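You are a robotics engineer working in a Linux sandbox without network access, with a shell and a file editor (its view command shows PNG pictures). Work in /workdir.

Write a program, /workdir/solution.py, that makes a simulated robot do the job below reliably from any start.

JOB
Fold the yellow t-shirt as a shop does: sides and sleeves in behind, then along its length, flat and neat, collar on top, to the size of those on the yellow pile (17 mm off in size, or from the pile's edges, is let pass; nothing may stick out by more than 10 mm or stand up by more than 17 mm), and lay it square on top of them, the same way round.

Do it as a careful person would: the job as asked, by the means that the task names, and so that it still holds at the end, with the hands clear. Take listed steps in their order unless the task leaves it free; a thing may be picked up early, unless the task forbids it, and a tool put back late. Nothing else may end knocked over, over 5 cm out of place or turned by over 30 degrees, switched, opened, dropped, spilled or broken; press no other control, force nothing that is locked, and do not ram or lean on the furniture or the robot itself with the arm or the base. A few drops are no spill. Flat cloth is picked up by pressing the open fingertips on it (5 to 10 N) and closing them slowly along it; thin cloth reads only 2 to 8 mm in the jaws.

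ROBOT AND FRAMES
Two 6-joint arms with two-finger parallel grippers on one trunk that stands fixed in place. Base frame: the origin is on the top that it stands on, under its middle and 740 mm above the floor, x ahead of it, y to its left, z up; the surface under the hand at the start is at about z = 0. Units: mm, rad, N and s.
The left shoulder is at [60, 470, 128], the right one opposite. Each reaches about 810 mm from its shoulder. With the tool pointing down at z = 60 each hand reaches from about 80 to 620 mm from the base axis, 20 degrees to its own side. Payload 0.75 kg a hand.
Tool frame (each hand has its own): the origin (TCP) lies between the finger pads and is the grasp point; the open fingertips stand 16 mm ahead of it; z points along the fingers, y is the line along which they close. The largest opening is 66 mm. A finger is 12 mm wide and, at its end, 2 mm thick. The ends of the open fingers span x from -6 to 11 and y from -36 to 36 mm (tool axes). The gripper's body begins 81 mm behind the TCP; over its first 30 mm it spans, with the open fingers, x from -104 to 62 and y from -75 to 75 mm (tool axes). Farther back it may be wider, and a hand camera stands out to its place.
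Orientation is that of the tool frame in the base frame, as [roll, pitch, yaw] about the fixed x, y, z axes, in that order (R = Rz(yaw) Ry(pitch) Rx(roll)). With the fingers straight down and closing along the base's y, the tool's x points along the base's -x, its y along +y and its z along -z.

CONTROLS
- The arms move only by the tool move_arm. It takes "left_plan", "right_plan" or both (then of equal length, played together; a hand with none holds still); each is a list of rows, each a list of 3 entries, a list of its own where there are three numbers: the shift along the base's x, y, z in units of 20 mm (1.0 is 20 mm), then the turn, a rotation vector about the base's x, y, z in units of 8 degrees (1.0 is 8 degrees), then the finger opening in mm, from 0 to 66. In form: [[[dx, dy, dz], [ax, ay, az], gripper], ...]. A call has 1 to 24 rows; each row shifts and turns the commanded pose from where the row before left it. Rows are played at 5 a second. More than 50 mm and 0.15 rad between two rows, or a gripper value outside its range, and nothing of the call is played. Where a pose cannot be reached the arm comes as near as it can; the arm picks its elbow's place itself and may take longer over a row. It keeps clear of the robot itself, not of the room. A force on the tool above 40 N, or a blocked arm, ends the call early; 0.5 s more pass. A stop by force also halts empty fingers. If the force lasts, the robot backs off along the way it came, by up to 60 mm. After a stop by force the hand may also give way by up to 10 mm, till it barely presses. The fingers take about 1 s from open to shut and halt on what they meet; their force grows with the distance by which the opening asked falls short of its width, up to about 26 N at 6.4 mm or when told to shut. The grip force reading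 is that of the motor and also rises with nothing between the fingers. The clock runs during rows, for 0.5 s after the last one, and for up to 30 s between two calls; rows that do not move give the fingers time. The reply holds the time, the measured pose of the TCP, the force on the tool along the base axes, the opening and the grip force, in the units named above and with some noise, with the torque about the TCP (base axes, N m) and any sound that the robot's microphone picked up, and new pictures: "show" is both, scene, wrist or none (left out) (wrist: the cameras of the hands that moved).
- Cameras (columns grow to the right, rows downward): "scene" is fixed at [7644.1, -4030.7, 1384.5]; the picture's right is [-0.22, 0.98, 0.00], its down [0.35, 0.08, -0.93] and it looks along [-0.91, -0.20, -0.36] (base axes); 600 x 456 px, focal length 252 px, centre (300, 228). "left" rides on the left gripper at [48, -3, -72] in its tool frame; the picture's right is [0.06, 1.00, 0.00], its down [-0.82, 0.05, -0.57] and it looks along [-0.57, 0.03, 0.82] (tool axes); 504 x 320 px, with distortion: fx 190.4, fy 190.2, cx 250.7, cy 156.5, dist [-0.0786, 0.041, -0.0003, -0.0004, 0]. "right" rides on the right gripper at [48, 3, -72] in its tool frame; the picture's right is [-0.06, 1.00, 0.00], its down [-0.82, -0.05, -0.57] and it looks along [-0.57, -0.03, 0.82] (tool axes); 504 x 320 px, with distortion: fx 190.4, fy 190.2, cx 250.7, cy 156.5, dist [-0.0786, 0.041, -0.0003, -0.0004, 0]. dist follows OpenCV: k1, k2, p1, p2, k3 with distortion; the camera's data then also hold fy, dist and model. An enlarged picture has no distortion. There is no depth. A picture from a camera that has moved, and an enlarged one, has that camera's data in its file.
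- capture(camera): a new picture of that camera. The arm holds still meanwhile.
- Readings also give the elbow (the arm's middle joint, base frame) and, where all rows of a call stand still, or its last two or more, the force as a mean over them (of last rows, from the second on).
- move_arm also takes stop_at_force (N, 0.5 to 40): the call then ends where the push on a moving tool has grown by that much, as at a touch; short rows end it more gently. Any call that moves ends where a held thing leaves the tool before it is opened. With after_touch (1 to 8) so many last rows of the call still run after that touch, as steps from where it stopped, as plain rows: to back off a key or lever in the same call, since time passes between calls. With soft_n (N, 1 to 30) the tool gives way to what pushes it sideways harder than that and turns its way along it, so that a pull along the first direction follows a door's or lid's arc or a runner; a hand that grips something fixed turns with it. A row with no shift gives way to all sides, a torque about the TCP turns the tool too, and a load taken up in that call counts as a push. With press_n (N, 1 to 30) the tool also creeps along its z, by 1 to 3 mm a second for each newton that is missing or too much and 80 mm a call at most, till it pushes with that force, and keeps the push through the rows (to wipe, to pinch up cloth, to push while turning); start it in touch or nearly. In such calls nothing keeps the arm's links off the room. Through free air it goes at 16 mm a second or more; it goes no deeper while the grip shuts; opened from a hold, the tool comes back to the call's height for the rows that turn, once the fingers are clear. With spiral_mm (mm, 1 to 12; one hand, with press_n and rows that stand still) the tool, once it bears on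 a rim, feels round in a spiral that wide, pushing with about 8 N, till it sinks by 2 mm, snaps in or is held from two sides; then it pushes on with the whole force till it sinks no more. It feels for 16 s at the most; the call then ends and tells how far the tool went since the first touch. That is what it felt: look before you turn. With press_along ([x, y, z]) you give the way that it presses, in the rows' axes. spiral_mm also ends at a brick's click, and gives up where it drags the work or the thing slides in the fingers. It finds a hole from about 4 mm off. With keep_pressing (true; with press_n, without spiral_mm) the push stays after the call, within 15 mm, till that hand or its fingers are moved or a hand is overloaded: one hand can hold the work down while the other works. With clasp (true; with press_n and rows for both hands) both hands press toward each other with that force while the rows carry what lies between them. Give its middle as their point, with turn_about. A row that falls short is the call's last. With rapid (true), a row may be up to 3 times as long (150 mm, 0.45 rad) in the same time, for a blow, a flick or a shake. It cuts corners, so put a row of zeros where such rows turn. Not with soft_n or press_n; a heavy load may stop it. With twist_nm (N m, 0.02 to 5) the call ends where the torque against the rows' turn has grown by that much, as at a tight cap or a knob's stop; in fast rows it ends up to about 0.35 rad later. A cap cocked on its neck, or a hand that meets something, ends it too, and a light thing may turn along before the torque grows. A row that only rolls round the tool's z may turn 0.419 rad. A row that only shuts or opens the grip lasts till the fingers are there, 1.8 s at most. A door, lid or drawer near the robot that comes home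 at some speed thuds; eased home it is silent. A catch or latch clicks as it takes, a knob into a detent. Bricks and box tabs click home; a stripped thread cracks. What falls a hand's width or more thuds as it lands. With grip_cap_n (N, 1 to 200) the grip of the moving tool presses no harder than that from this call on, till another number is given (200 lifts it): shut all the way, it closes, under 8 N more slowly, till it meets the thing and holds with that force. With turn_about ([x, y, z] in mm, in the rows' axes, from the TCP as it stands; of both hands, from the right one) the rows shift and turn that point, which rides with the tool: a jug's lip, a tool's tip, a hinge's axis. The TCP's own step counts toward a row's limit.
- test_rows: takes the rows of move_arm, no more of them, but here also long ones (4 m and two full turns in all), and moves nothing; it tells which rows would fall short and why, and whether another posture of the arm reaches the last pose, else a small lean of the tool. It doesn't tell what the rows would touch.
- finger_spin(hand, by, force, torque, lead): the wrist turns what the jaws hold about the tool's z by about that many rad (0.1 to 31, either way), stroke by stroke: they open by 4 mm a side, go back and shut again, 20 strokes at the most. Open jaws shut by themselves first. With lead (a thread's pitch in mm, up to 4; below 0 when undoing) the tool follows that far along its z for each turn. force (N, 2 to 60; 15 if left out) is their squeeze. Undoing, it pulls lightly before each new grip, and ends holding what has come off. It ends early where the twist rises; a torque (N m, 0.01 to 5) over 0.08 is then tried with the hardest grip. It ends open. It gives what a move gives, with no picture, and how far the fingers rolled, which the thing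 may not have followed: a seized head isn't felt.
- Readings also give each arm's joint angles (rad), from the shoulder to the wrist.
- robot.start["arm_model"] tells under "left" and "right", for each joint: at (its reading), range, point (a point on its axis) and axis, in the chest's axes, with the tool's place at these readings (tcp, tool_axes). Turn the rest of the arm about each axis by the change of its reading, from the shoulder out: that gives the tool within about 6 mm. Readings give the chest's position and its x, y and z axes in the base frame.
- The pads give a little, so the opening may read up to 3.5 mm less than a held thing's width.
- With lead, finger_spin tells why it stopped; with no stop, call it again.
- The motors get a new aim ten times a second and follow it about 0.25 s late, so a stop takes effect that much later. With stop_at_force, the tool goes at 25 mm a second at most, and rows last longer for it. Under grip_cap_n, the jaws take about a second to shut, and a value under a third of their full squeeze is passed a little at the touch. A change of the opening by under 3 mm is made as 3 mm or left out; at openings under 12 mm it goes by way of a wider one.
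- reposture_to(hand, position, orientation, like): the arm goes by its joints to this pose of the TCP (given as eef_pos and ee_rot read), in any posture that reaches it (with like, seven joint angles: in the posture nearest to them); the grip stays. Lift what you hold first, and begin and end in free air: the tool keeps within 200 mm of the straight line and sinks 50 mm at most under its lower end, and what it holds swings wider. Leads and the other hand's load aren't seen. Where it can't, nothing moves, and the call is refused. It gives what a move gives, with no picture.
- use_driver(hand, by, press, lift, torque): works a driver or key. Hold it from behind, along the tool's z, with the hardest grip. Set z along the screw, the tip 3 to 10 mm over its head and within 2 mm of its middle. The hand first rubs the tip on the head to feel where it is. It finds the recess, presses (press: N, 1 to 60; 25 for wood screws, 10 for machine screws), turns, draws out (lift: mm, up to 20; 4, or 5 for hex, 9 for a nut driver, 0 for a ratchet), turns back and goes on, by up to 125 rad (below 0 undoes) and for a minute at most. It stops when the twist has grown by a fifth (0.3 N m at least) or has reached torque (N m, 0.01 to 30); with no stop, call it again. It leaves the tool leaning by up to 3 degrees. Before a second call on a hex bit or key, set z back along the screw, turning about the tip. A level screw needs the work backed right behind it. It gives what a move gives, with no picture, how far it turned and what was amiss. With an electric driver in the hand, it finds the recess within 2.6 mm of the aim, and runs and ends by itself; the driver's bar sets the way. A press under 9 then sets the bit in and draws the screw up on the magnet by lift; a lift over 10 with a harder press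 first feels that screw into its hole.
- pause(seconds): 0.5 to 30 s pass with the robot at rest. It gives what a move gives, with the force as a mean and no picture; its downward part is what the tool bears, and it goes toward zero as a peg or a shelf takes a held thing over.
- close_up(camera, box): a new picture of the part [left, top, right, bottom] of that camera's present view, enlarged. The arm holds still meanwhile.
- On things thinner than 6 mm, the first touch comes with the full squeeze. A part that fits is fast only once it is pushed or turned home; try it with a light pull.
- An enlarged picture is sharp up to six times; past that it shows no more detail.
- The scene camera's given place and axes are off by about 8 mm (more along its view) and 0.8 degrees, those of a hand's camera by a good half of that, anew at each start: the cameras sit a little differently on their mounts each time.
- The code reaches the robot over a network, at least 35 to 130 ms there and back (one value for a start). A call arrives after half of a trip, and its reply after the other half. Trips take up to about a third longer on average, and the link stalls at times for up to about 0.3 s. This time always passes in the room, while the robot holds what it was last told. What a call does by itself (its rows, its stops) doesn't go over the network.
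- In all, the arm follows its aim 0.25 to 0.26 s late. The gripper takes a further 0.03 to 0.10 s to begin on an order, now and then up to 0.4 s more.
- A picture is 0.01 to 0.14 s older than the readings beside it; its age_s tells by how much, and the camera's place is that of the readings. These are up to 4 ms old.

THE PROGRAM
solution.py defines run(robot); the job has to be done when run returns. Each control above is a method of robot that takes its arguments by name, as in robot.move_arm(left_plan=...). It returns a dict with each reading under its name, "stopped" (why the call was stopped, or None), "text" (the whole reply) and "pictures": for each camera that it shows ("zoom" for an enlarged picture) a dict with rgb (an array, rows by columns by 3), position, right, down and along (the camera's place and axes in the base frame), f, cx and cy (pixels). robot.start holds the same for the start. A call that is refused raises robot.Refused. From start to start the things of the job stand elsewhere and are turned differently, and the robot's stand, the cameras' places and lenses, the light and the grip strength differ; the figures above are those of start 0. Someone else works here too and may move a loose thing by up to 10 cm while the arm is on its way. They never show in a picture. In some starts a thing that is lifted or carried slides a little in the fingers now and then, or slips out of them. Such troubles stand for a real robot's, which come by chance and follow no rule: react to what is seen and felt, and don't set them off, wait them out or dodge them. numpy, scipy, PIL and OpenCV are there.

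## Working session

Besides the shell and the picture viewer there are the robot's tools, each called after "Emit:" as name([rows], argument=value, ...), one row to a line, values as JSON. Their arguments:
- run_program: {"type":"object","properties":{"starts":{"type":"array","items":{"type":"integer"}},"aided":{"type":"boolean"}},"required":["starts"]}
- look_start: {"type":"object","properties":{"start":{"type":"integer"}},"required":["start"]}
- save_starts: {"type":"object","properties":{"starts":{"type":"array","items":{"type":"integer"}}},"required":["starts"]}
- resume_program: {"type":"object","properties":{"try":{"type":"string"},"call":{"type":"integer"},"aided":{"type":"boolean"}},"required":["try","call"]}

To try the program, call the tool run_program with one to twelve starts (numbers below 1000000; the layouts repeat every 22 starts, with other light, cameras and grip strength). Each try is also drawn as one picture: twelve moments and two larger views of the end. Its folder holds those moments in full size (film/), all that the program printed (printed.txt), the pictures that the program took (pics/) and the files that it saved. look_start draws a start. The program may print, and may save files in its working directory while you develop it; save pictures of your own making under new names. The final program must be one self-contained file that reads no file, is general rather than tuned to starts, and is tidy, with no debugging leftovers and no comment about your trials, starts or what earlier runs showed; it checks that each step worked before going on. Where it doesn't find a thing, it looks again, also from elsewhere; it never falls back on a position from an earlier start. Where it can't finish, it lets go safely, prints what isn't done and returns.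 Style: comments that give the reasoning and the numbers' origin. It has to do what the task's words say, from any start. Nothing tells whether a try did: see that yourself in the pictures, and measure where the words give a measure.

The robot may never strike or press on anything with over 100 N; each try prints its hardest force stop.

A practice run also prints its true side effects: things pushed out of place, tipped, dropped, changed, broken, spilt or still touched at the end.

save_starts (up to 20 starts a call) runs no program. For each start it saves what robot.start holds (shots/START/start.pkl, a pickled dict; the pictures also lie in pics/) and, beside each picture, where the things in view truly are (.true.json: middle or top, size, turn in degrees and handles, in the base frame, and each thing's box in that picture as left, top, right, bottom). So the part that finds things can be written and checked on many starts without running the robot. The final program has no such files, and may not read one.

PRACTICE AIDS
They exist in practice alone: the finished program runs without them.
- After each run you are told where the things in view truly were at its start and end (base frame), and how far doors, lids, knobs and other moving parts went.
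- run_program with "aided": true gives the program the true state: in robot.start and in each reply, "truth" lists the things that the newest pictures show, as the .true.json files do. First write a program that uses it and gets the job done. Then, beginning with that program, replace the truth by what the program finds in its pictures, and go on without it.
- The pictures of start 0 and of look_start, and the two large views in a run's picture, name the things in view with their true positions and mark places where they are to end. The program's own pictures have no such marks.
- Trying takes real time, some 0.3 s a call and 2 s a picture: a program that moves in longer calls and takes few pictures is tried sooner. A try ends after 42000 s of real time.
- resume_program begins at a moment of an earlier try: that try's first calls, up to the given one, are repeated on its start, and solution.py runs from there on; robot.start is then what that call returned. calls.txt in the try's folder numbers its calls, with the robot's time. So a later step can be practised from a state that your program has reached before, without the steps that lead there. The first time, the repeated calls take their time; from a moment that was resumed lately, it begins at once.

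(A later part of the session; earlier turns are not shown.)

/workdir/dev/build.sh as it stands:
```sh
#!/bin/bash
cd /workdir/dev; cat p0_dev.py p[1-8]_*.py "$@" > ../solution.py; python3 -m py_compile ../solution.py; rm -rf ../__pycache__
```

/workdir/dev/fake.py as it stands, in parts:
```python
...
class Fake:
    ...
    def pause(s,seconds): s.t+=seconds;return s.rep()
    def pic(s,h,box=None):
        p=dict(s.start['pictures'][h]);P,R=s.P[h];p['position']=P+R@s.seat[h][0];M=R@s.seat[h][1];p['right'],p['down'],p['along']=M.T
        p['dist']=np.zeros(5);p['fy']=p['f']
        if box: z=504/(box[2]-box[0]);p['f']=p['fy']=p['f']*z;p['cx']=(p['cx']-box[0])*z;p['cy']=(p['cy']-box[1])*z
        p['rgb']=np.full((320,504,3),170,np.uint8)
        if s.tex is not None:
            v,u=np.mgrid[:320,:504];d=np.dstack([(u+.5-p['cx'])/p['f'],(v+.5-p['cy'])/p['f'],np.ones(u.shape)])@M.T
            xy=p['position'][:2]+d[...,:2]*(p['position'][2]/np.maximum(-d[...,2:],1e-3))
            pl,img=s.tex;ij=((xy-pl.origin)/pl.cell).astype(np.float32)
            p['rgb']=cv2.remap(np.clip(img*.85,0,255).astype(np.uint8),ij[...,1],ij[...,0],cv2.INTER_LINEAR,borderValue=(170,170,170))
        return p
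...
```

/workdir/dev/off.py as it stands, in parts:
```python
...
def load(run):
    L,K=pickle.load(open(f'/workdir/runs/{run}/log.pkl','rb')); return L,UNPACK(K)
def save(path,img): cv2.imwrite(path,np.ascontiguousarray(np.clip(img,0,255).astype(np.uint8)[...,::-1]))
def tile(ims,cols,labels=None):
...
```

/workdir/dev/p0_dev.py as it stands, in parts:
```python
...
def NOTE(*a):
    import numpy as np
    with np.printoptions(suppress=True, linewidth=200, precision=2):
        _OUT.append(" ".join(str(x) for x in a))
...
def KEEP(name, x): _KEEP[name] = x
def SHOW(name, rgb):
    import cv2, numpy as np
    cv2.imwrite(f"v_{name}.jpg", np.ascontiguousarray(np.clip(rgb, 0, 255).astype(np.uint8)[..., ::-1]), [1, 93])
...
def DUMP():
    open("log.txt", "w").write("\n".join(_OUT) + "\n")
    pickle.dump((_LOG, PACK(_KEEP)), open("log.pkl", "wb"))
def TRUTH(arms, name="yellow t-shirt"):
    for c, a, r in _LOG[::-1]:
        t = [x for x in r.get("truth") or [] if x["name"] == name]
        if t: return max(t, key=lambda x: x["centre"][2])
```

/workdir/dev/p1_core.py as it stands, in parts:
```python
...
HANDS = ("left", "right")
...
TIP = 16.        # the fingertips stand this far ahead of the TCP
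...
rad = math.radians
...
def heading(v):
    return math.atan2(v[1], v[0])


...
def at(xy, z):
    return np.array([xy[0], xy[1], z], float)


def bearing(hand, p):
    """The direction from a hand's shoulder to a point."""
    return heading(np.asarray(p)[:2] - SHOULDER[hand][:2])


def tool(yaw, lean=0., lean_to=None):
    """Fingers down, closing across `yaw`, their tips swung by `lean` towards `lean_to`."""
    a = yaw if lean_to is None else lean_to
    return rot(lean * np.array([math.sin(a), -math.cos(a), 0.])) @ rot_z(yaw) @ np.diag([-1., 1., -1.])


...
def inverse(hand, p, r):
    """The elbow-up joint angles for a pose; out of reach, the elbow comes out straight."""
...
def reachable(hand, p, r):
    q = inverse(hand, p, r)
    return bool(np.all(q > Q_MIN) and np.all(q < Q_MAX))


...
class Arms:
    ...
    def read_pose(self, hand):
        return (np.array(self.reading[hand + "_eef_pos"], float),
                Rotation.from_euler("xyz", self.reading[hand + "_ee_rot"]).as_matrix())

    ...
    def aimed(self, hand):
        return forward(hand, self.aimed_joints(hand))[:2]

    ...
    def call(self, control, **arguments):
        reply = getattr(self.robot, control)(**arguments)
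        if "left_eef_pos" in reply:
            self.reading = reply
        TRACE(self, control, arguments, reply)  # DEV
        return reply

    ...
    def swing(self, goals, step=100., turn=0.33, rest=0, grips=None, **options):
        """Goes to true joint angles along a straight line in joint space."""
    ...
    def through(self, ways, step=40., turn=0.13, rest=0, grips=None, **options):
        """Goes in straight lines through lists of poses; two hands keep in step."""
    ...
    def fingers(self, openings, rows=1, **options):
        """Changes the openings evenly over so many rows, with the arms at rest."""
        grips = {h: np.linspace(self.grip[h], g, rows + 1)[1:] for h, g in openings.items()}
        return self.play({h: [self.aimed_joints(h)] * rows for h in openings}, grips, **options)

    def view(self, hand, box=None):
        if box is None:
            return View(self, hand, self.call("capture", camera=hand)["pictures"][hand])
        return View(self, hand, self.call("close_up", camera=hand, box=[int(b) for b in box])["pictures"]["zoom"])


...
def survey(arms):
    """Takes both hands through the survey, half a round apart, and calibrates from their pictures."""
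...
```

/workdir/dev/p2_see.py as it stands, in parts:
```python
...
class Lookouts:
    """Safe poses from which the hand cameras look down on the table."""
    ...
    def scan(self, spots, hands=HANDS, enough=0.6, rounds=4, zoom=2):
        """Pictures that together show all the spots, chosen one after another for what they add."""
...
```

View /tmp/a.png

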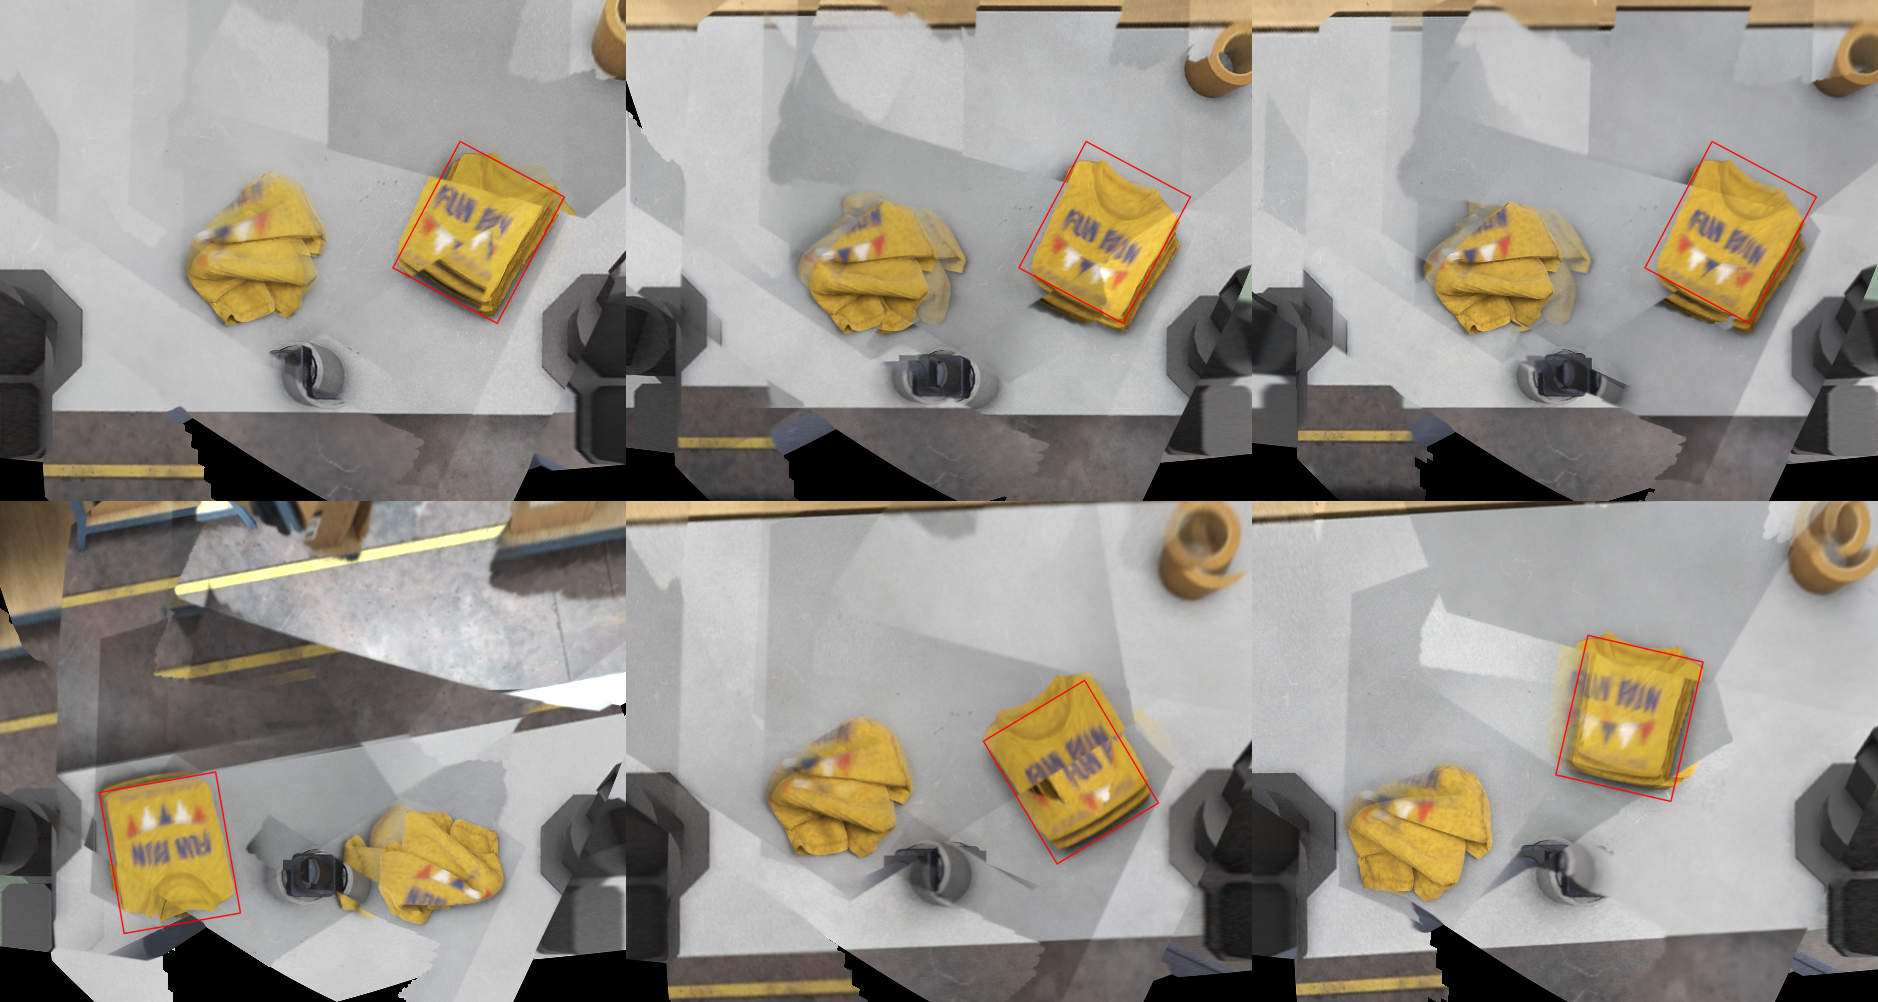

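View /tmp/b.png

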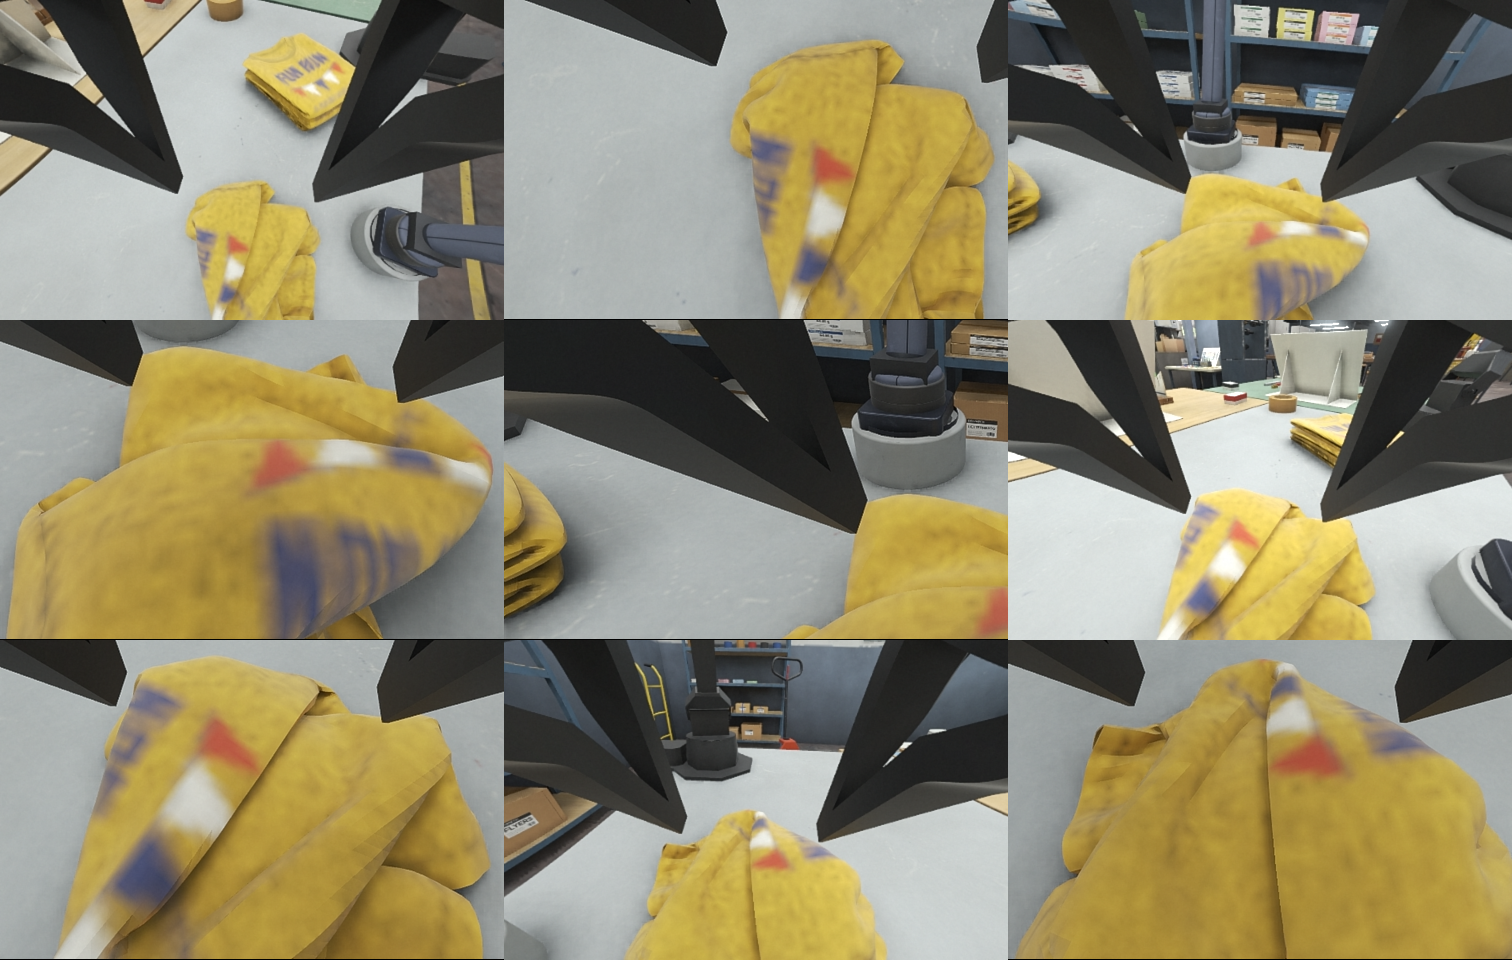

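```bash
cd /workdir/dev && cat > keys.py <<'EOF'
import pickle,sys
print("KEYS =",{tuple(pickle.load(open(f'/workdir/shots/{s}/start.pkl','rb'))['left_eef_pos'][:2]):i for i,s in enumerate(map(int,sys.argv[1:]))})
print('''def VARIANT(robot):
    p = robot.start["left_eef_pos"]
    return KEYS[min(KEYS, key=lambda k: abs(k[0] - p[0]) + abs(k[1] - p[1]))]''')
EOF
python3 keys.py 13 35 57 79 101 123 145 167 189 211 233 255 > k13.py
cat > e4.py <<'EOF'
def reach_tool(h, p, yaw=None, lean0=0):
    yaw = bearing(h, p) if yaw is None else yaw
    for lean in range(lean0, 100, 3):
        r = tool(yaw, rad(lean))
        if reachable(h, p, r): return r
    NOTE("UNREACH", h, p); return r
def tips(p, r): return np.asarray(p, float) - TIP * r[:, 2]
def pinch(A, spots, opening, force, above, rows=6):
    """spots: hand -> (xy, yaw)"""
    R = {h: reach_tool(h, at(xy, 110), yaw) for h, (xy, yaw) in spots.items()}
    A.swing({h: inverse(h, tips(at(spots[h][0], 100), R[h]), R[h]) for h in spots}, grips={h: opening for h in spots})
    A.through({h: [(tips(at(spots[h][0], above), R[h]), R[h])] for h in spots}, step=30, show="none")
    KEEP("pre", [A.view(h) for h in spots])
    if force:
        A.fingers({h: opening for h in spots}, 3, press_n=force, press_along=[0, 0, -1])
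        A.fingers({h: 0 for h in spots}, rows, press_n=force, press_along=[0, 0, -1])
        for h in spots: A.aim[h] = A.read_pose(h)
    else:
        A.fingers({h: 0 for h in spots}, rows)
    KEEP("shut", [A.view(h) for h in spots])
def snap(A, name, hands=HANDS):
    KEEP(name, [A.view(h) for h in hands])
    r = A.call("capture", camera="scene")
    if "head pan, tilt" in A.robot.start: SHOW(name, r["pictures"]["scene"]["rgb"])
    NOTE(name, TRUTH(A))
def run(robot):
    A = Arms(robot); v = VARIANT(robot)
    try:
        NOTE(v, survey(A)); L = Lookouts(A)
        cuff = ((104, 112), rad(-70)); far = ((296, 52), rad(80))
        if v < 6:
            op, f, shake, way = [(35, 6, 0, 1), (35, 6, 1, 1), (50, 6, 1, 1), (24, 4, 1, 1), (35, 9, 0, -1), (35, 6, 1, -1)][v]
            pinch(A, {"left": cuff, "right": far}, op, f, 24)
            def two(x, z, w, yc=100, lean=0):
                P = {"left": np.array([x, yc + w / 2, z]), "right": np.array([x, yc - w / 2, z])}
                return {h: (P[h], reach_tool(h, P[h], rad(-90 if h == "left" else 90), lean)) for h in HANDS}
            def go(*ws, **k): return A.through({h: [w[h] for w in ws] for h in HANDS}, **k)
            up = {h: (A.aimed(h)[0] + [0, 0, 60], A.aimed(h)[1]) for h in HANDS}
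            go(up, two(280, 300, 260), two(300, 490, 300, lean=45), step=45)
            for w in (330, 360, 390):
                go(two(300, 490, w, lean=45), step=15)
            snap(A, "hang")
            if shake:
                go(*[two(x, 490, 380, lean=45) for x in (380, 220, 380, 220, 300)], step=140, turn=.4, rest=3)
                snap(A, "shaken")
            if way > 0: go(two(130, 450, 380, 160, 45), two(200, 320, 380, 160), two(380, 120, 380, 160), two(520, 40, 380, 160), step=45)
            else: go(two(480, 450, 380, 160, 45), two(450, 320, 380, 160), two(290, 120, 380, 160), two(170, 40, 380, 160), step=45)
            held = HANDS
        else:
            spot, f, above = [(cuff, 6, 24), (((296, 52), rad(-60)), 6, 24), (((235, 105), rad(-70)), 0, 48), (((222, -2), rad(-70)), 6, 30),
                              (((108, 35), rad(-100)), 6, 24), (((200, 175), rad(-60)), 0, 35)][v - 6]
            A.swing({"right": inverse("right", [250, -330, 380], tool(rad(80), rad(70)))})
            pinch(A, {"left": spot}, 35, f, above)
            def one(*ps, **k): return A.through({"left": [(np.array(p[:3], float), reach_tool("left", p[:3], None, p[3])) for p in ps]}, **k)
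            p = A.aimed("left")[0]
            one((p[0], p[1], 100, 0), (280, 120, 350, 20), (330, 80, 610, 80), step=45, rest=3)
            snap(A, "hang", ["right"])
            one((350, 0, 480, 60), (370, 130, 250, 20), (380, 330, 90, 0), (380, 450, 35, 0), step=45)
            held = ["left"]
        A.fingers({h: 40 for h in held}, 3)
        A.through({h: [(A.aimed(h)[0] + [0, 0, 110], A.aimed(h)[1])] for h in held}, grips={h: 66 for h in held})
        snap(A, "laid", [])
        KEEP("scan", L.scan(np.mgrid[100:581:40, -100:481:40].reshape(2, -1).T, rounds=3, enough=.6))
        A.call("pause", seconds=3); A.call("pause", seconds=3); snap(A, "end", [])
    finally:
        DUMP()
EOF
cat k13.py e4.py > /tmp/x.py; cp /tmp/x.py x.py; ./build.sh x.py; for s in 13 101 145 189 233; do echo $s; python3 fake.py x.py $s | cut -c1-150 | tail -5; grep UNRE /tmp/dry/log.txt; done
```

```text
13
101
145
189
233
FAKE pole left [108.  35.  18.] call 42
FAKE pole left [108.  35.  18.] call 42
FAKE pole left [108.    35.    45.33] call 44
FAKE pole left [108.    35.    72.67] call 44
FAKE pole left [108.  35. 100.] call 44Traceback (most recent call last):
  File "/workdir/dev/fake.py", line 55, in <module>
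    if __name__=='__main__': dry(sys.argv[1],int(sys.argv[2]) if len(sys.argv)>2 else 13)
                             ~~~^^^^^^^^^^^^^^^^^^^^^^^^^^^^^^^^^^^^^^^^^^^^^^^^^^^^^^^^^
  File "/workdir/dev/fake.py", line 54, in dry
    F=Fake(start);F.tex=tex;off.run(F);print('sim time',F.t)
                            ~~~~~~~^^^
  File "x.py", line 46, in run
  File "x.py", line 27, in snap
  File "/workdir/dev/p1_core.py", line 172, in call
    reply = getattr(self.robot, control)(**arguments)
  File "/workdir/dev/fake.py", line 49, in capture
    def capture(s,camera): return s.rep(pictures={camera:s.pic(camera)})
                                                         ~~~~~^^^^^^^^
  File "/workdir/dev/fake.py", line 39, in pic
    p=dict(s.start['pictures'][h]);P,R=s.P[h];p['position']=P+R@s.seat[h][0];M=R@s.seat[h][1];p['right'],p['down'],p['along']=M.T
                                       ~~~^^^
KeyError: 'scene'
Traceback (most recent call last):
  File "/workdir/dev/fake.py", line 55, in <module>
    if __name__=='__main__': dry(sys.argv[1],int(sys.argv[2]) if len(sys.argv)>2 else 13)
                             ~~~^^^^^^^^^^^^^^^^^^^^^^^^^^^^^^^^^^^^^^^^^^^^^^^^^^^^^^^^^
  File "/workdir/dev/fake.py", line 54, in dry
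    F=Fake(start);F.tex=tex;off.run(F);print('sim time',F.t)
                            ~~~~~~~^^^
  File "x.py", line 46, in run
  File "x.py", line 27, in snap
  File "/workdir/dev/p1_core.py", line 172, in call
    reply = getattr(self.robot, control)(**arguments)
  File "/workdir/dev/fake.py", line 49, in capture
    def capture(s,camera): return s.rep(pictures={camera:s.pic(camera)})
                                                         ~~~~~^^^^^^^^
  File "/workdir/dev/fake.py", line 39, in pic
    p=dict(s.start['pictures'][h]);P,R=s.P[h];p['position']=P+R@s.seat[h][0];M=R@s.seat[h][1];p['right'],p['down'],p['along']=M.T
                                       ~~~^^^
KeyError: 'scene'
Traceback (most recent call last):
  File "/workdir/dev/fake.py", line 55, in <module>
    if __name__=='__main__': dry(sys.argv[1],int(sys.argv[2]) if len(sys.argv)>2 else 13)
                             ~~~^^^^^^^^^^^^^^^^^^^^^^^^^^^^^^^^^^^^^^^^^^^^^^^^^^^^^^^^^
  File "/workdir/dev/fake.py", line 54, in dry
    F=Fake(start);F.tex=tex;off.run(F);print('sim time',F.t)
                            ~~~~~~~^^^
  File "x.py", line 61, in run
  File "x.py", line 27, in snap
  File "/workdir/dev/p1_core.py", line 172, in call
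    reply = getattr(self.robot, control)(**arguments)
  File "/workdir/dev/fake.py", line 49, in capture
    def capture(s,camera): return s.rep(pictures={camera:s.pic(camera)})
                                                         ~~~~~^^^^^^^^
  File "/workdir/dev/fake.py", line 39, in pic
    p=dict(s.start['pictures'][h]);P,R=s.P[h];p['position']=P+R@s.seat[h][0];M=R@s.seat[h][1];p['right'],p['down'],p['along']=M.T
                                       ~~~^^^
KeyError: 'scene'
Traceback (most recent call last):
  File "/workdir/dev/fake.py", line 55, in <module>
    if __name__=='__main__': dry(sys.argv[1],int(sys.argv[2]) if len(sys.argv)>2 else 13)
                             ~~~^^^^^^^^^^^^^^^^^^^^^^^^^^^^^^^^^^^^^^^^^^^^^^^^^^^^^^^^^
  File "/workdir/dev/fake.py", line 54, in dry
    F=Fake(start);F.tex=tex;off.run(F);print('sim time',F.t)
                            ~~~~~~~^^^
  File "x.py", line 61, in run
  File "x.py", line 27, in snap
  File "/workdir/dev/p1_core.py", line 172, in call
    reply = getattr(self.robot, control)(**arguments)
  File "/workdir/dev/fake.py", line 49, in capture
    def capture(s,camera): return s.rep(pictures={camera:s.pic(camera)})
                                                         ~~~~~^^^^^^^^
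  File "/workdir/dev/fake.py", line 39, in pic
    p=dict(s.start['pictures'][h]);P,R=s.P[h];p['position']=P+R@s.seat[h][0];M=R@s.seat[h][1];p['right'],p['down'],p['along']=M.T
                                       ~~~^^^
KeyError: 'scene'
Traceback (most recent call last):
  File "/workdir/dev/fake.py", line 55, in <module>
    if __name__=='__main__': dry(sys.argv[1],int(sys.argv[2]) if len(sys.argv)>2 else 13)
                             ~~~^^^^^^^^^^^^^^^^^^^^^^^^^^^^^^^^^^^^^^^^^^^^^^^^^^^^^^^^^
  File "/workdir/dev/fake.py", line 54, in dry
    F=Fake(start);F.tex=tex;off.run(F);print('sim time',F.t)
                            ~~~~~~~^^^
  File "x.py", line 61, in run
  File "x.py", line 27, in snap
  File "/workdir/dev/p1_core.py", line 172, in call
    reply = getattr(self.robot, control)(**arguments)
  File "/workdir/dev/fake.py", line 49, in capture
    def capture(s,camera): return s.rep(pictures={camera:s.pic(camera)})
                                                         ~~~~~^^^^^^^^
  File "/workdir/dev/fake.py", line 39, in pic
    p=dict(s.start['pictures'][h]);P,R=s.P[h];p['position']=P+R@s.seat[h][0];M=R@s.seat[h][1];p['right'],p['down'],p['along']=M.T
                                       ~~~^^^
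KeyError: 'scene'
```

```bash
cd /workdir/dev && sed -i "s/    def pic(s,h,box=None):/    def pic(s,h,box=None):\n        if h=='scene': return s.start['pictures'][h]/" fake.py && sed -i 's/((108, 35), rad(-100))/((112, 38), rad(-55))/' e4.py && cat k13.py e4.py > x.py && ./build.sh x.py; for s in 13 101 145 189 233; do echo $s; python3 fake.py x.py $s 2>&1| cut -c1-150 | tail -4; grep UNRE /tmp/dry/log.txt; done
```

```text
13
FAKE unreachable right [ 0.68  1.09  0.2   0.28  1.62 -0.85] [514.04 -34.77 111.1 ] call 55
FAKE unreachable right [ 0.68  1.03  0.2   0.28  1.67 -0.83] [505.86 -41.33 143.58] call 55
FAKE unreachable right [ 0.7   0.88  0.28  0.27  1.77 -0.89] [471.98 -54.25 201.15] call 57
sim time 54.6
UNREACH left [130. 350. 450.]
101
sim time 53.39999999999999
145
sim time 52.8
189
sim time 51.0
233
FAKE pole left [112.  38.  59.] call 44
FAKE pole left [112.   38.   79.5] call 44
FAKE pole left [112.  38. 100.] call 44
sim time 53.2
```

```bash
cd /workdir/dev && python3 - <<'EOF'
s=open('e4.py').read()
s=s.replace('go(two(130, 450, 380, 160, 45), two(200, 320, 380, 160), two(380, 120, 380, 160), two(520, 40, 380, 160), step=45)','go(two(190, 450, 380, 140, 25), two(220, 320, 380, 160), two(380, 120, 380, 160), two(530, 40, 380, 160), step=45)')
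s=s.replace('[(A.aimed(h)[0] + [0, 0, 110], A.aimed(h)[1])]','[(A.aimed(h)[0] + [0, 0, 110], reach_tool(h, A.aimed(h)[0] + [0, 0, 110], heading(-A.aimed(h)[1][:2, 0])))]')
open('e4.py','w').write(s)
EOF
cat k13.py e4.py > x.py && ./build.sh x.py; for s in 13 101 145; do echo $s; python3 fake.py x.py $s 2>&1| cut -c1-150 | tail -4; grep UNRE /tmp/dry/log.txt; done
```

```text
13
sim time 51.0
101
sim time 53.39999999999999
145
sim time 52.8
```

Emit:
run_program(starts=[13,35,57,79,101,123,145,167,189,211,233,255], aided=true)

```text
start 13: the program ran to its end; ended at 69 s after 69 calls; force stops 0; side effects: none; picture: runs/010_start13/film.png
truly, at the start (base frame, mm): yellow t-shirt middle [195.0, 89.0, 24.0], its own corners (two of the hem, then the upper outer ends) [[177.0, 113.0, 1.0], [174.0, 88.0, 1.0], [235.0, 52.0, 1.0], [114.0, 73.0, 7.0]], the middle of its top edge [251.0, 112.0, 10.0], 24% lying open; tape roll middle [531.0, -497.0, 24.0], turned -90.0 degrees; folded yellow t-shirt middle [229.0, -265.0, 52.0], turned -118.0 degrees; folded yellow t-shirt middle [225.0, -260.0, 31.0], turned -117.0 degrees; folded yellow t-shirt middle [228.0, -268.0, 10.0], turned -120.0 degrees; forme leaflet middle [552.0, -788.0, 133.0], turned 0.0 degrees; card box middle [761.0, -476.0, 18.0], turned 98.0 degrees
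truly, at the end (base frame, mm): yellow t-shirt middle [196.0, 88.0, 23.0], its own corners (two of the hem, then the upper outer ends) [[177.0, 113.0, 1.0], [174.0, 88.0, 1.0], [235.0, 52.0, 1.0], [114.0, 73.0, 7.0]], the middle of its top edge [252.0, 111.0, 10.0], 24% lying open; folded yellow t-shirt middle [229.0, -265.0, 52.0], turned -118.0 degrees; folded yellow t-shirt middle [225.0, -260.0, 31.0], turned -117.0 degrees; folded yellow t-shirt middle [228.0, -268.0, 10.0], turned -120.0 degrees

start 35: the program ran to its end; ended at 82 s after 75 calls; force stops 0; side effects: none; picture: runs/010_start35/film.png
truly, at the start (base frame, mm): yellow t-shirt middle [195.0, 89.0, 24.0], its own corners (two of the hem, then the upper outer ends) [[177.0, 113.0, 1.0], [174.0, 88.0, 1.0], [235.0, 52.0, 1.0], [114.0, 73.0, 7.0]], the middle of its top edge [251.0, 112.0, 10.0], 24% lying open; tape roll middle [531.0, -497.0, 24.0], turned -90.0 degrees; folded yellow t-shirt middle [229.0, -265.0, 52.0], turned -118.0 degrees; folded yellow t-shirt middle [225.0, -260.0, 31.0], turned -117.0 degrees; folded yellow t-shirt middle [228.0, -268.0, 10.0], turned -120.0 degrees; forme leaflet middle [552.0, -788.0, 133.0], turned 0.0 degrees; card box middle [761.0, -476.0, 18.0], turned 98.0 degrees
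truly, at the end (base frame, mm): yellow t-shirt middle [196.0, 88.0, 23.0], its own corners (two of the hem, then the upper outer ends) [[177.0, 113.0, 1.0], [174.0, 88.0, 1.0], [235.0, 52.0, 1.0], [113.0, 72.0, 7.0]], the middle of its top edge [251.0, 111.0, 10.0], 24% lying open; folded yellow t-shirt middle [229.0, -265.0, 52.0], turned -118.0 degrees; folded yellow t-shirt middle [225.0, -260.0, 31.0], turned -117.0 degrees; folded yellow t-shirt middle [228.0, -268.0, 10.0], turned -120.0 degrees

start 57: the program ran to its end; ended at 81 s after 76 calls; force stops 0; side effects: none; picture: runs/010_start57/film.png
truly, at the start (base frame, mm): yellow t-shirt middle [195.0, 89.0, 24.0], its own corners (two of the hem, then the upper outer ends) [[177.0, 113.0, 1.0], [174.0, 88.0, 1.0], [235.0, 52.0, 1.0], [114.0, 73.0, 7.0]], the middle of its top edge [251.0, 112.0, 10.0], 24% lying open; tape roll middle [531.0, -497.0, 24.0], turned -90.0 degrees; folded yellow t-shirt middle [229.0, -265.0, 52.0], turned -118.0 degrees; folded yellow t-shirt middle [225.0, -260.0, 31.0], turned -117.0 degrees; folded yellow t-shirt middle [228.0, -268.0, 10.0], turned -120.0 degrees; forme leaflet middle [552.0, -788.0, 133.0], turned 0.0 degrees; card box middle [761.0, -476.0, 18.0], turned 98.0 degrees
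truly, at the end (base frame, mm): yellow t-shirt middle [196.0, 88.0, 23.0], its own corners (two of the hem, then the upper outer ends) [[177.0, 113.0, 1.0], [174.0, 88.0, 1.0], [235.0, 52.0, 1.0], [113.0, 73.0, 7.0]], the middle of its top edge [251.0, 112.0, 10.0], 24% lying open; folded yellow t-shirt middle [229.0, -265.0, 52.0], turned -118.0 degrees; folded yellow t-shirt middle [225.0, -260.0, 31.0], turned -117.0 degrees; folded yellow t-shirt middle [228.0, -268.0, 10.0], turned -120.0 degrees

start 79: the program ran to its end; ended at 75 s after 73 calls; force stops 0; side effects: none; picture: runs/010_start79/film.png
truly, at the start (base frame, mm): yellow t-shirt middle [195.0, 89.0, 24.0], its own corners (two of the hem, then the upper outer ends) [[177.0, 113.0, 1.0], [174.0, 88.0, 1.0], [235.0, 52.0, 1.0], [114.0, 73.0, 7.0]], the middle of its top edge [251.0, 112.0, 10.0], 24% lying open; tape roll middle [531.0, -497.0, 24.0], turned -90.0 degrees; folded yellow t-shirt middle [229.0, -265.0, 52.0], turned -118.0 degrees; folded yellow t-shirt middle [225.0, -260.0, 31.0], turned -117.0 degrees; folded yellow t-shirt middle [228.0, -268.0, 10.0], turned -120.0 degrees; forme leaflet middle [552.0, -788.0, 133.0], turned 0.0 degrees; card box middle [761.0, -476.0, 18.0], turned 98.0 degrees
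truly, at the end (base frame, mm): yellow t-shirt middle [195.0, 88.0, 23.0], its own corners (two of the hem, then the upper outer ends) [[177.0, 113.0, 1.0], [174.0, 88.0, 1.0], [235.0, 52.0, 1.0], [113.0, 72.0, 7.0]], the middle of its top edge [251.0, 112.0, 10.0], 24% lying open; folded yellow t-shirt middle [229.0, -265.0, 52.0], turned -118.0 degrees; folded yellow t-shirt middle [225.0, -260.0, 31.0], turned -117.0 degrees; folded yellow t-shirt middle [228.0, -268.0, 10.0], turned -120.0 degrees

start 101: the program ran to its end; ended at 77 s after 72 calls; force stops 0; side effects: none; picture: runs/010_start101/film.png
truly, at the start (base frame, mm): yellow t-shirt middle [195.0, 89.0, 24.0], its own corners (two of the hem, then the upper outer ends) [[177.0, 113.0, 1.0], [174.0, 88.0, 1.0], [235.0, 52.0, 1.0], [114.0, 73.0, 7.0]], the middle of its top edge [251.0, 112.0, 10.0], 24% lying open; tape roll middle [531.0, -497.0, 24.0], turned -90.0 degrees; folded yellow t-shirt middle [229.0, -265.0, 52.0], turned -118.0 degrees; folded yellow t-shirt middle [225.0, -260.0, 31.0], turned -117.0 degrees; folded yellow t-shirt middle [228.0, -268.0, 10.0], turned -120.0 degrees; forme leaflet middle [552.0, -788.0, 133.0], turned 0.0 degrees; card box middle [761.0, -476.0, 18.0], turned 98.0 degrees
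truly, at the end (base frame, mm): yellow t-shirt middle [198.0, 88.0, 22.0], its own corners (two of the hem, then the upper outer ends) [[177.0, 113.0, 1.0], [174.0, 88.0, 1.0], [236.0, 51.0, 1.0], [113.0, 73.0, 7.0]], the middle of its top edge [252.0, 111.0, 9.0], 24% lying open; folded yellow t-shirt middle [229.0, -265.0, 52.0], turned -118.0 degrees; folded yellow t-shirt middle [225.0, -260.0, 31.0], turned -117.0 degrees

start 123: the program ran to its end; ended at 84 s after 75 calls; force stops 0; side effects: none; picture: runs/010_start123/film.png
truly, at the start (base frame, mm): yellow t-shirt middle [195.0, 89.0, 24.0], its own corners (two of the hem, then the upper outer ends) [[177.0, 113.0, 1.0], [174.0, 88.0, 1.0], [235.0, 52.0, 1.0], [114.0, 73.0, 7.0]], the middle of its top edge [251.0, 112.0, 10.0], 24% lying open; tape roll middle [531.0, -497.0, 24.0], turned -90.0 degrees; folded yellow t-shirt middle [229.0, -265.0, 52.0], turned -118.0 degrees; folded yellow t-shirt middle [225.0, -260.0, 31.0], turned -117.0 degrees; folded yellow t-shirt middle [228.0, -268.0, 10.0], turned -120.0 degrees; forme leaflet middle [552.0, -788.0, 133.0], turned 0.0 degrees; card box middle [761.0, -476.0, 18.0], turned 98.0 degrees
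truly, at the end (base frame, mm): yellow t-shirt middle [196.0, 88.0, 23.0], its own corners (two of the hem, then the upper outer ends) [[177.0, 113.0, 1.0], [174.0, 88.0, 1.0], [236.0, 52.0, 1.0], [113.0, 72.0, 7.0]], the middle of its top edge [251.0, 112.0, 10.0], 24% lying open; folded yellow t-shirt middle [229.0, -265.0, 52.0], turned -118.0 degrees; folded yellow t-shirt middle [225.0, -260.0, 31.0], turned -117.0 degrees; folded yellow t-shirt middle [228.0, -268.0, 10.0], turned -120.0 degrees

start 145: the program ran to its end; ended at 75 s after 65 calls; force stops 0; side effects: none; picture: runs/010_start145/film.png
truly, at the start (base frame, mm): yellow t-shirt middle [195.0, 89.0, 24.0], its own corners (two of the hem, then the upper outer ends) [[177.0, 113.0, 1.0], [174.0, 88.0, 1.0], [235.0, 52.0, 1.0], [114.0, 73.0, 7.0]], the middle of its top edge [251.0, 112.0, 10.0], 24% lying open; tape roll middle [531.0, -497.0, 24.0], turned -90.0 degrees; folded yellow t-shirt middle [229.0, -265.0, 52.0], turned -118.0 degrees; folded yellow t-shirt middle [225.0, -260.0, 31.0], turned -117.0 degrees; folded yellow t-shirt middle [228.0, -268.0, 10.0], turned -120.0 degrees; forme leaflet middle [552.0, -788.0, 133.0], turned 0.0 degrees; card box middle [761.0, -476.0, 18.0], turned 98.0 degrees
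truly, at the end (base frame, mm): yellow t-shirt middle [195.0, 89.0, 24.0], its own corners (two of the hem, then the upper outer ends) [[177.0, 113.0, 1.0], [174.0, 88.0, 1.0], [235.0, 52.0, 1.0], [114.0, 73.0, 7.0]], the middle of its top edge [251.0, 112.0, 10.0], 24% lying open; folded yellow t-shirt middle [229.0, -265.0, 52.0], turned -118.0 degrees; folded yellow t-shirt middle [225.0, -260.0, 31.0], turned -117.0 degrees; folded yellow t-shirt middle [228.0, -268.0, 10.0], turned -120.0 degrees

start 167: the program ran to its end; ended at 70 s after 67 calls; force stops 0; side effects: none; picture: runs/010_start167/film.png
truly, at the start (base frame, mm): yellow t-shirt middle [195.0, 89.0, 24.0], its own corners (two of the hem, then the upper outer ends) [[177.0, 113.0, 1.0], [174.0, 88.0, 1.0], [235.0, 52.0, 1.0], [114.0, 73.0, 7.0]], the middle of its top edge [251.0, 112.0, 10.0], 24% lying open; tape roll middle [531.0, -497.0, 24.0], turned -90.0 degrees; folded yellow t-shirt middle [229.0, -265.0, 52.0], turned -118.0 degrees; folded yellow t-shirt middle [225.0, -260.0, 31.0], turned -117.0 degrees; folded yellow t-shirt middle [228.0, -268.0, 10.0], turned -120.0 degrees; forme leaflet middle [552.0, -788.0, 133.0], turned 0.0 degrees; card box middle [761.0, -476.0, 18.0], turned 98.0 degrees
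truly, at the end (base frame, mm): yellow t-shirt middle [356.0, 246.0, 17.0], its own corners (two of the hem, then the upper outer ends) [[346.0, 101.0, 2.0], [330.0, 97.0, 32.0], [397.0, 346.0, 16.0], [298.0, 190.0, 1.0]], the middle of its top edge [426.0, 364.0, 2.0], 33% lying open; folded yellow t-shirt middle [229.0, -265.0, 52.0], turned -118.0 degrees; folded yellow t-shirt middle [225.0, -260.0, 31.0], turned -117.0 degrees

start 189: the program ran to its end; ended at 68 s after 67 calls; force stops 0; side effects: none; picture: runs/010_start189/film.png
truly, at the start (base frame, mm): yellow t-shirt middle [195.0, 89.0, 24.0], its own corners (two of the hem, then the upper outer ends) [[177.0, 113.0, 1.0], [174.0, 88.0, 1.0], [235.0, 52.0, 1.0], [114.0, 73.0, 7.0]], the middle of its top edge [251.0, 112.0, 10.0], 24% lying open; tape roll middle [531.0, -497.0, 24.0], turned -90.0 degrees; folded yellow t-shirt middle [229.0, -265.0, 52.0], turned -118.0 degrees; folded yellow t-shirt middle [225.0, -260.0, 31.0], turned -117.0 degrees; folded yellow t-shirt middle [228.0, -268.0, 10.0], turned -120.0 degrees; forme leaflet middle [552.0, -788.0, 133.0], turned 0.0 degrees; card box middle [761.0, -476.0, 18.0], turned 98.0 degrees
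truly, at the end (base frame, mm): yellow t-shirt middle [369.0, 294.0, 20.0], its own corners (two of the hem, then the upper outer ends) [[336.0, 121.0, 2.0], [406.0, 150.0, 13.0], [319.0, 287.0, 38.0], [349.0, 264.0, 1.0]], the middle of its top edge [432.0, 327.0, 59.0], 31% lying open; folded yellow t-shirt middle [229.0, -265.0, 52.0], turned -118.0 degrees; folded yellow t-shirt middle [225.0, -260.0, 31.0], turned -117.0 degrees

start 211: the program ran to its end; ended at 71 s after 65 calls; force stops 0; side effects: none; picture: runs/010_start211/film.png
truly, at the start (base frame, mm): yellow t-shirt middle [195.0, 89.0, 24.0], its own corners (two of the hem, then the upper outer ends) [[177.0, 113.0, 1.0], [174.0, 88.0, 1.0], [235.0, 52.0, 1.0], [114.0, 73.0, 7.0]], the middle of its top edge [251.0, 112.0, 10.0], 24% lying open; tape roll middle [531.0, -497.0, 24.0], turned -90.0 degrees; folded yellow t-shirt middle [229.0, -265.0, 52.0], turned -118.0 degrees; folded yellow t-shirt middle [225.0, -260.0, 31.0], turned -117.0 degrees; folded yellow t-shirt middle [228.0, -268.0, 10.0], turned -120.0 degrees; forme leaflet middle [552.0, -788.0, 133.0], turned 0.0 degrees; card box middle [761.0, -476.0, 18.0], turned 98.0 degrees
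truly, at the end (base frame, mm): yellow t-shirt middle [195.0, 88.0, 23.0], its own corners (two of the hem, then the upper outer ends) [[177.0, 113.0, 1.0], [174.0, 88.0, 1.0], [235.0, 52.0, 1.0], [114.0, 73.0, 7.0]], the middle of its top edge [251.0, 111.0, 10.0], 23% lying open; folded yellow t-shirt middle [229.0, -265.0, 52.0], turned -118.0 degrees; folded yellow t-shirt middle [225.0, -260.0, 31.0], turned -117.0 degrees

start 233: the program ran to its end; ended at 71 s after 69 calls; force stops 0; side effects: none; picture: runs/010_start233/film.png
truly, at the start (base frame, mm): tape roll middle [531.0, -497.0, 24.0], turned -90.0 degrees; folded yellow t-shirt middle [229.0, -265.0, 52.0], turned -118.0 degrees; folded yellow t-shirt middle [225.0, -260.0, 31.0], turned -117.0 degrees; folded yellow t-shirt middle [228.0, -268.0, 10.0], turned -120.0 degrees; forme leaflet middle [552.0, -788.0, 133.0], turned 0.0 degrees; card box middle [761.0, -476.0, 18.0], turned 98.0 degrees
truly, at the end (base frame, mm): yellow t-shirt middle [388.0, 216.0, 16.0], its own corners (two of the hem, then the upper outer ends) [[320.0, 358.0, 2.0], [286.0, 280.0, 6.0], [440.0, 49.0, 42.0], [293.0, 108.0, 29.0]], the middle of its top edge [364.0, 65.0, 2.0], 38% lying open; folded yellow t-shirt middle [229.0, -265.0, 52.0], turned -118.0 degrees; folded yellow t-shirt middle [225.0, -260.0, 31.0], turned -117.0 degrees

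start 255: the program ran to its end; ended at 75 s after 67 calls; force stops 0; side effects: none; picture: runs/010_start255/film.png
truly, at the start (base frame, mm): yellow t-shirt middle [195.0, 89.0, 24.0], its own corners (two of the hem, then the upper outer ends) [[177.0, 113.0, 1.0], [174.0, 88.0, 1.0], [235.0, 52.0, 1.0], [114.0, 73.0, 7.0]], the middle of its top edge [251.0, 112.0, 10.0], 24% lying open; tape roll middle [531.0, -497.0, 24.0], turned -90.0 degrees; folded yellow t-shirt middle [229.0, -265.0, 52.0], turned -118.0 degrees; folded yellow t-shirt middle [225.0, -260.0, 31.0], turned -117.0 degrees; folded yellow t-shirt middle [228.0, -268.0, 10.0], turned -120.0 degrees; forme leaflet middle [552.0, -788.0, 133.0], turned 0.0 degrees; card box middle [761.0, -476.0, 18.0], turned 98.0 degrees
truly, at the end (base frame, mm): yellow t-shirt middle [375.0, 323.0, 17.0], its own corners (two of the hem, then the upper outer ends) [[326.0, 241.0, 1.0], [406.0, 203.0, 1.0], [384.0, 198.0, 26.0], [329.0, 282.0, 1.0]], the middle of its top edge [412.0, 337.0, 11.0], 28% lying open; folded yellow t-shirt middle [229.0, -265.0, 52.0], turned -118.0 degrees; folded yellow t-shirt middle [225.0, -260.0, 31.0], turned -117.0 degrees
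```

```bash
cd /workdir/dev; for s in 13 145 167; do echo == $s; grep -A30 "^[0-9]* {'left" ../runs/010_start$s/log.txt | grep '^#' | head -7 | cut -c1-230; grep '^#' ../runs/010_start$s/log.txt | tail -1 | cut -c1-50; done; grep '^#' ../runs/010_start167/log.txt | tail -12 | cut -c1-120
cat > t3.py <<'EOF'
from off import *
ims=[];lab=[]
for s in (13,57,101,145,167,211):
    L,K=load(f'010_start{s}')
    for k in ('pre','shut'):
        for v in K[k][-1:]: ims.append(v.rgb[::-1,::-1]);lab.append(f'{s} {k} {v.hand}')
save('/tmp/a.png',tile(ims,4,lab))
EOF
python3 t3.py
```

```text
== 13
#37 t=38.5 wall=128 rapid |l n=6 [105.4 109.3 116.4] w=35.0 F=[1.0, -1.0, 3.7] |r n=6 [293.6  49.3 114.4] w=35.0 F=[-10.6, -23.7, -6.5]
#38 t=39.7 wall=150 show |l n=3 [103.2 112.4  42.2] w=35.0 F=[-0.2, -1.7, 5.3] |r n=3 [293.8  50.9  42.1] w=35.0 F=[-0.4, 3.0, 6.0]
#41 t=41.0 wall=197 press_n,press_along |l n=3 [102.9 112.3  33.5] w=35.0 F=[-1.1, -1.9, 5.2] |r n=3 [294.1  51.2  32.9] w=35.0 F=[0.9, 3.1, 5.9]
#42 t=43.0 wall=281 press_n,press_along |l n=6 [102.9 112.1  19.5] w=0.0 F=[-0.3, -1.3, 6.6] |r n=6 [294.4  51.4  17.8] w=0.0 F=[5.2, 10.8, 10.5]
#45 t=47.0 wall=340  |l n=16 [304.7 249.6 486.3] w=0.0 F=[-10.5, 1.6, -15.2] |r n=16 [308.5 -39.1 470.4] w=0.0 F=[8.3, 10.7, 8.7]
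#46 t=47.8 wall=342  |l n=1 [310.7 262.6 483.2] w=0.0 F=[9.0, -4.2, 12.0] |r n=1 [304.9 -57.  477.4] w=0.0 F=[-5.5, -5.8, -13.1]
#47 t=48.6 wall=344  |l n=1 [311.3 277.5 483. ] w=0.0 F=[10.8, -4.7, 12.3] |r n=1 [308.8 -69.5 471.1] w=0.0 F=[13.9, 15.1, 20.0]
#68 t=69.3 wall=388 seconds
== 145
#37 t=41.7 wall=141 rapid |r n=9 [ 254.2 -332.1  375. ] w=66.0 F=[1.5, 2.8, -5.0]
#38 t=43.1 wall=145 rapid |l n=4 [108.6 112.5 120.9] w=35.0 F=[0.7, -1.1, 3.3]
#39 t=44.2 wall=153 show |l n=3 [104.1 114.2  44.6] w=35.0 F=[1.7, -2.7, 5.4]
#41 t=45.5 wall=177 press_n,press_along |l n=3 [103.6 114.1  35.9] w=35.0 F=[1.1, -1.6, 5.8]
#42 t=47.5 wall=229 press_n,press_along |l n=6 [103.2 113.9  23.6] w=0.0 F=[0.7, -1.2, 5.3]
#44 t=52.4 wall=275  |l n=21 [330.1  76.9 603.7] w=0.0 F=[-7.4, 11.1, -16.7]
#47 t=57.0 wall=285  |l n=19 [379.1 447.1  36.4] w=0.0 F=[2.2, -0.6, 5.6]
#64 t=74.9 wall=324 seconds
== 167
#37 t=37.5 wall=130 rapid |r n=9 [ 253.3 -331.4  375.9] w=65.9 F=[3.5, 2.6, -6.1]
#38 t=38.8 wall=133 rapid |l n=4 [299.8  58.4 117.1] w=35.1 F=[-7.1, 14.2, -4.3]
#39 t=39.9 wall=146 show |l n=3 [297.   56.   43.5] w=35.1 F=[3.1, -2.3, 5.7]
#41 t=41.1 wall=182 press_n,press_along |l n=3 [296.9  55.7  34.6] w=35.1 F=[1.2, -0.9, 4.4]
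#42 t=43.7 wall=294 press_n,press_along |l n=6 [296.5  54.1  19.6] w=1.9 F=[-3.7, 4.8, 9.7]
#44 t=48.3 wall=446  |l n=20 [331.3  74.5 600. ] w=1.9 F=[-6.9, 9.4, -16.2]
#47 t=52.7 wall=576  |l n=19 [378.9 446.1  36.8] w=1.9 F=[1.7, -0.1, 5.7]
#66 t=69.8 wall=708 seconds
#39 t=39.9 wall=146 show |l n=3 [297.   56.   43.5] w=35.1 F=[3.1, -2.3, 5.7]
#41 t=41.1 wall=182 press_n,press_along |l n=3 [296.9  55.7  34.6] w=35.1 F=[1.2, -0.9, 4.4]
#42 t=43.7 wall=294 press_n,press_along |l n=6 [296.5  54.1  19.6] w=1.9 F=[-3.7, 4.8, 9.7]
#44 t=48.3 wall=446  |l n=20 [331.3  74.5 600. ] w=1.9 F=[-6.9, 9.4, -16.2]
#47 t=52.7 wall=576  |l n=19 [378.9 446.1  36.8] w=1.9 F=[1.7, -0.1, 5.7]
#48 t=55.3 wall=652  |l n=3 [378.5 447.4  36.5] w=40.0 F=[4.6, -1.6, 0.5]
#49 t=56.5 wall=683  |l n=3 [377.8 448.8 132.9] w=65.9 F=[0.9, -1.1, -7.0]
#51 t=58.9 wall=687 rapid |l n=8 [242.9 303.1 420.9] w=65.9 F=[2.7, 1.2, -7.6] |r n=8 [ 201.1 -135.   446.2] w=65.9 F=[-
#57 t=60.9 wall=692 rapid |l n=6 [219.6 327.  324.9] w=65.9 F=[6.8, -7.2, 6.2] |r n=6 [ 350.4 -128.8  351. ] w=65.9 F=[-
#62 t=62.6 wall=697 rapid |l n=4 [387.1 222.3 342.9] w=65.9 F=[-10.6, 8.1, -9.6]
#65 t=66.2 wall=703 seconds
#66 t=69.8 wall=708 seconds
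```

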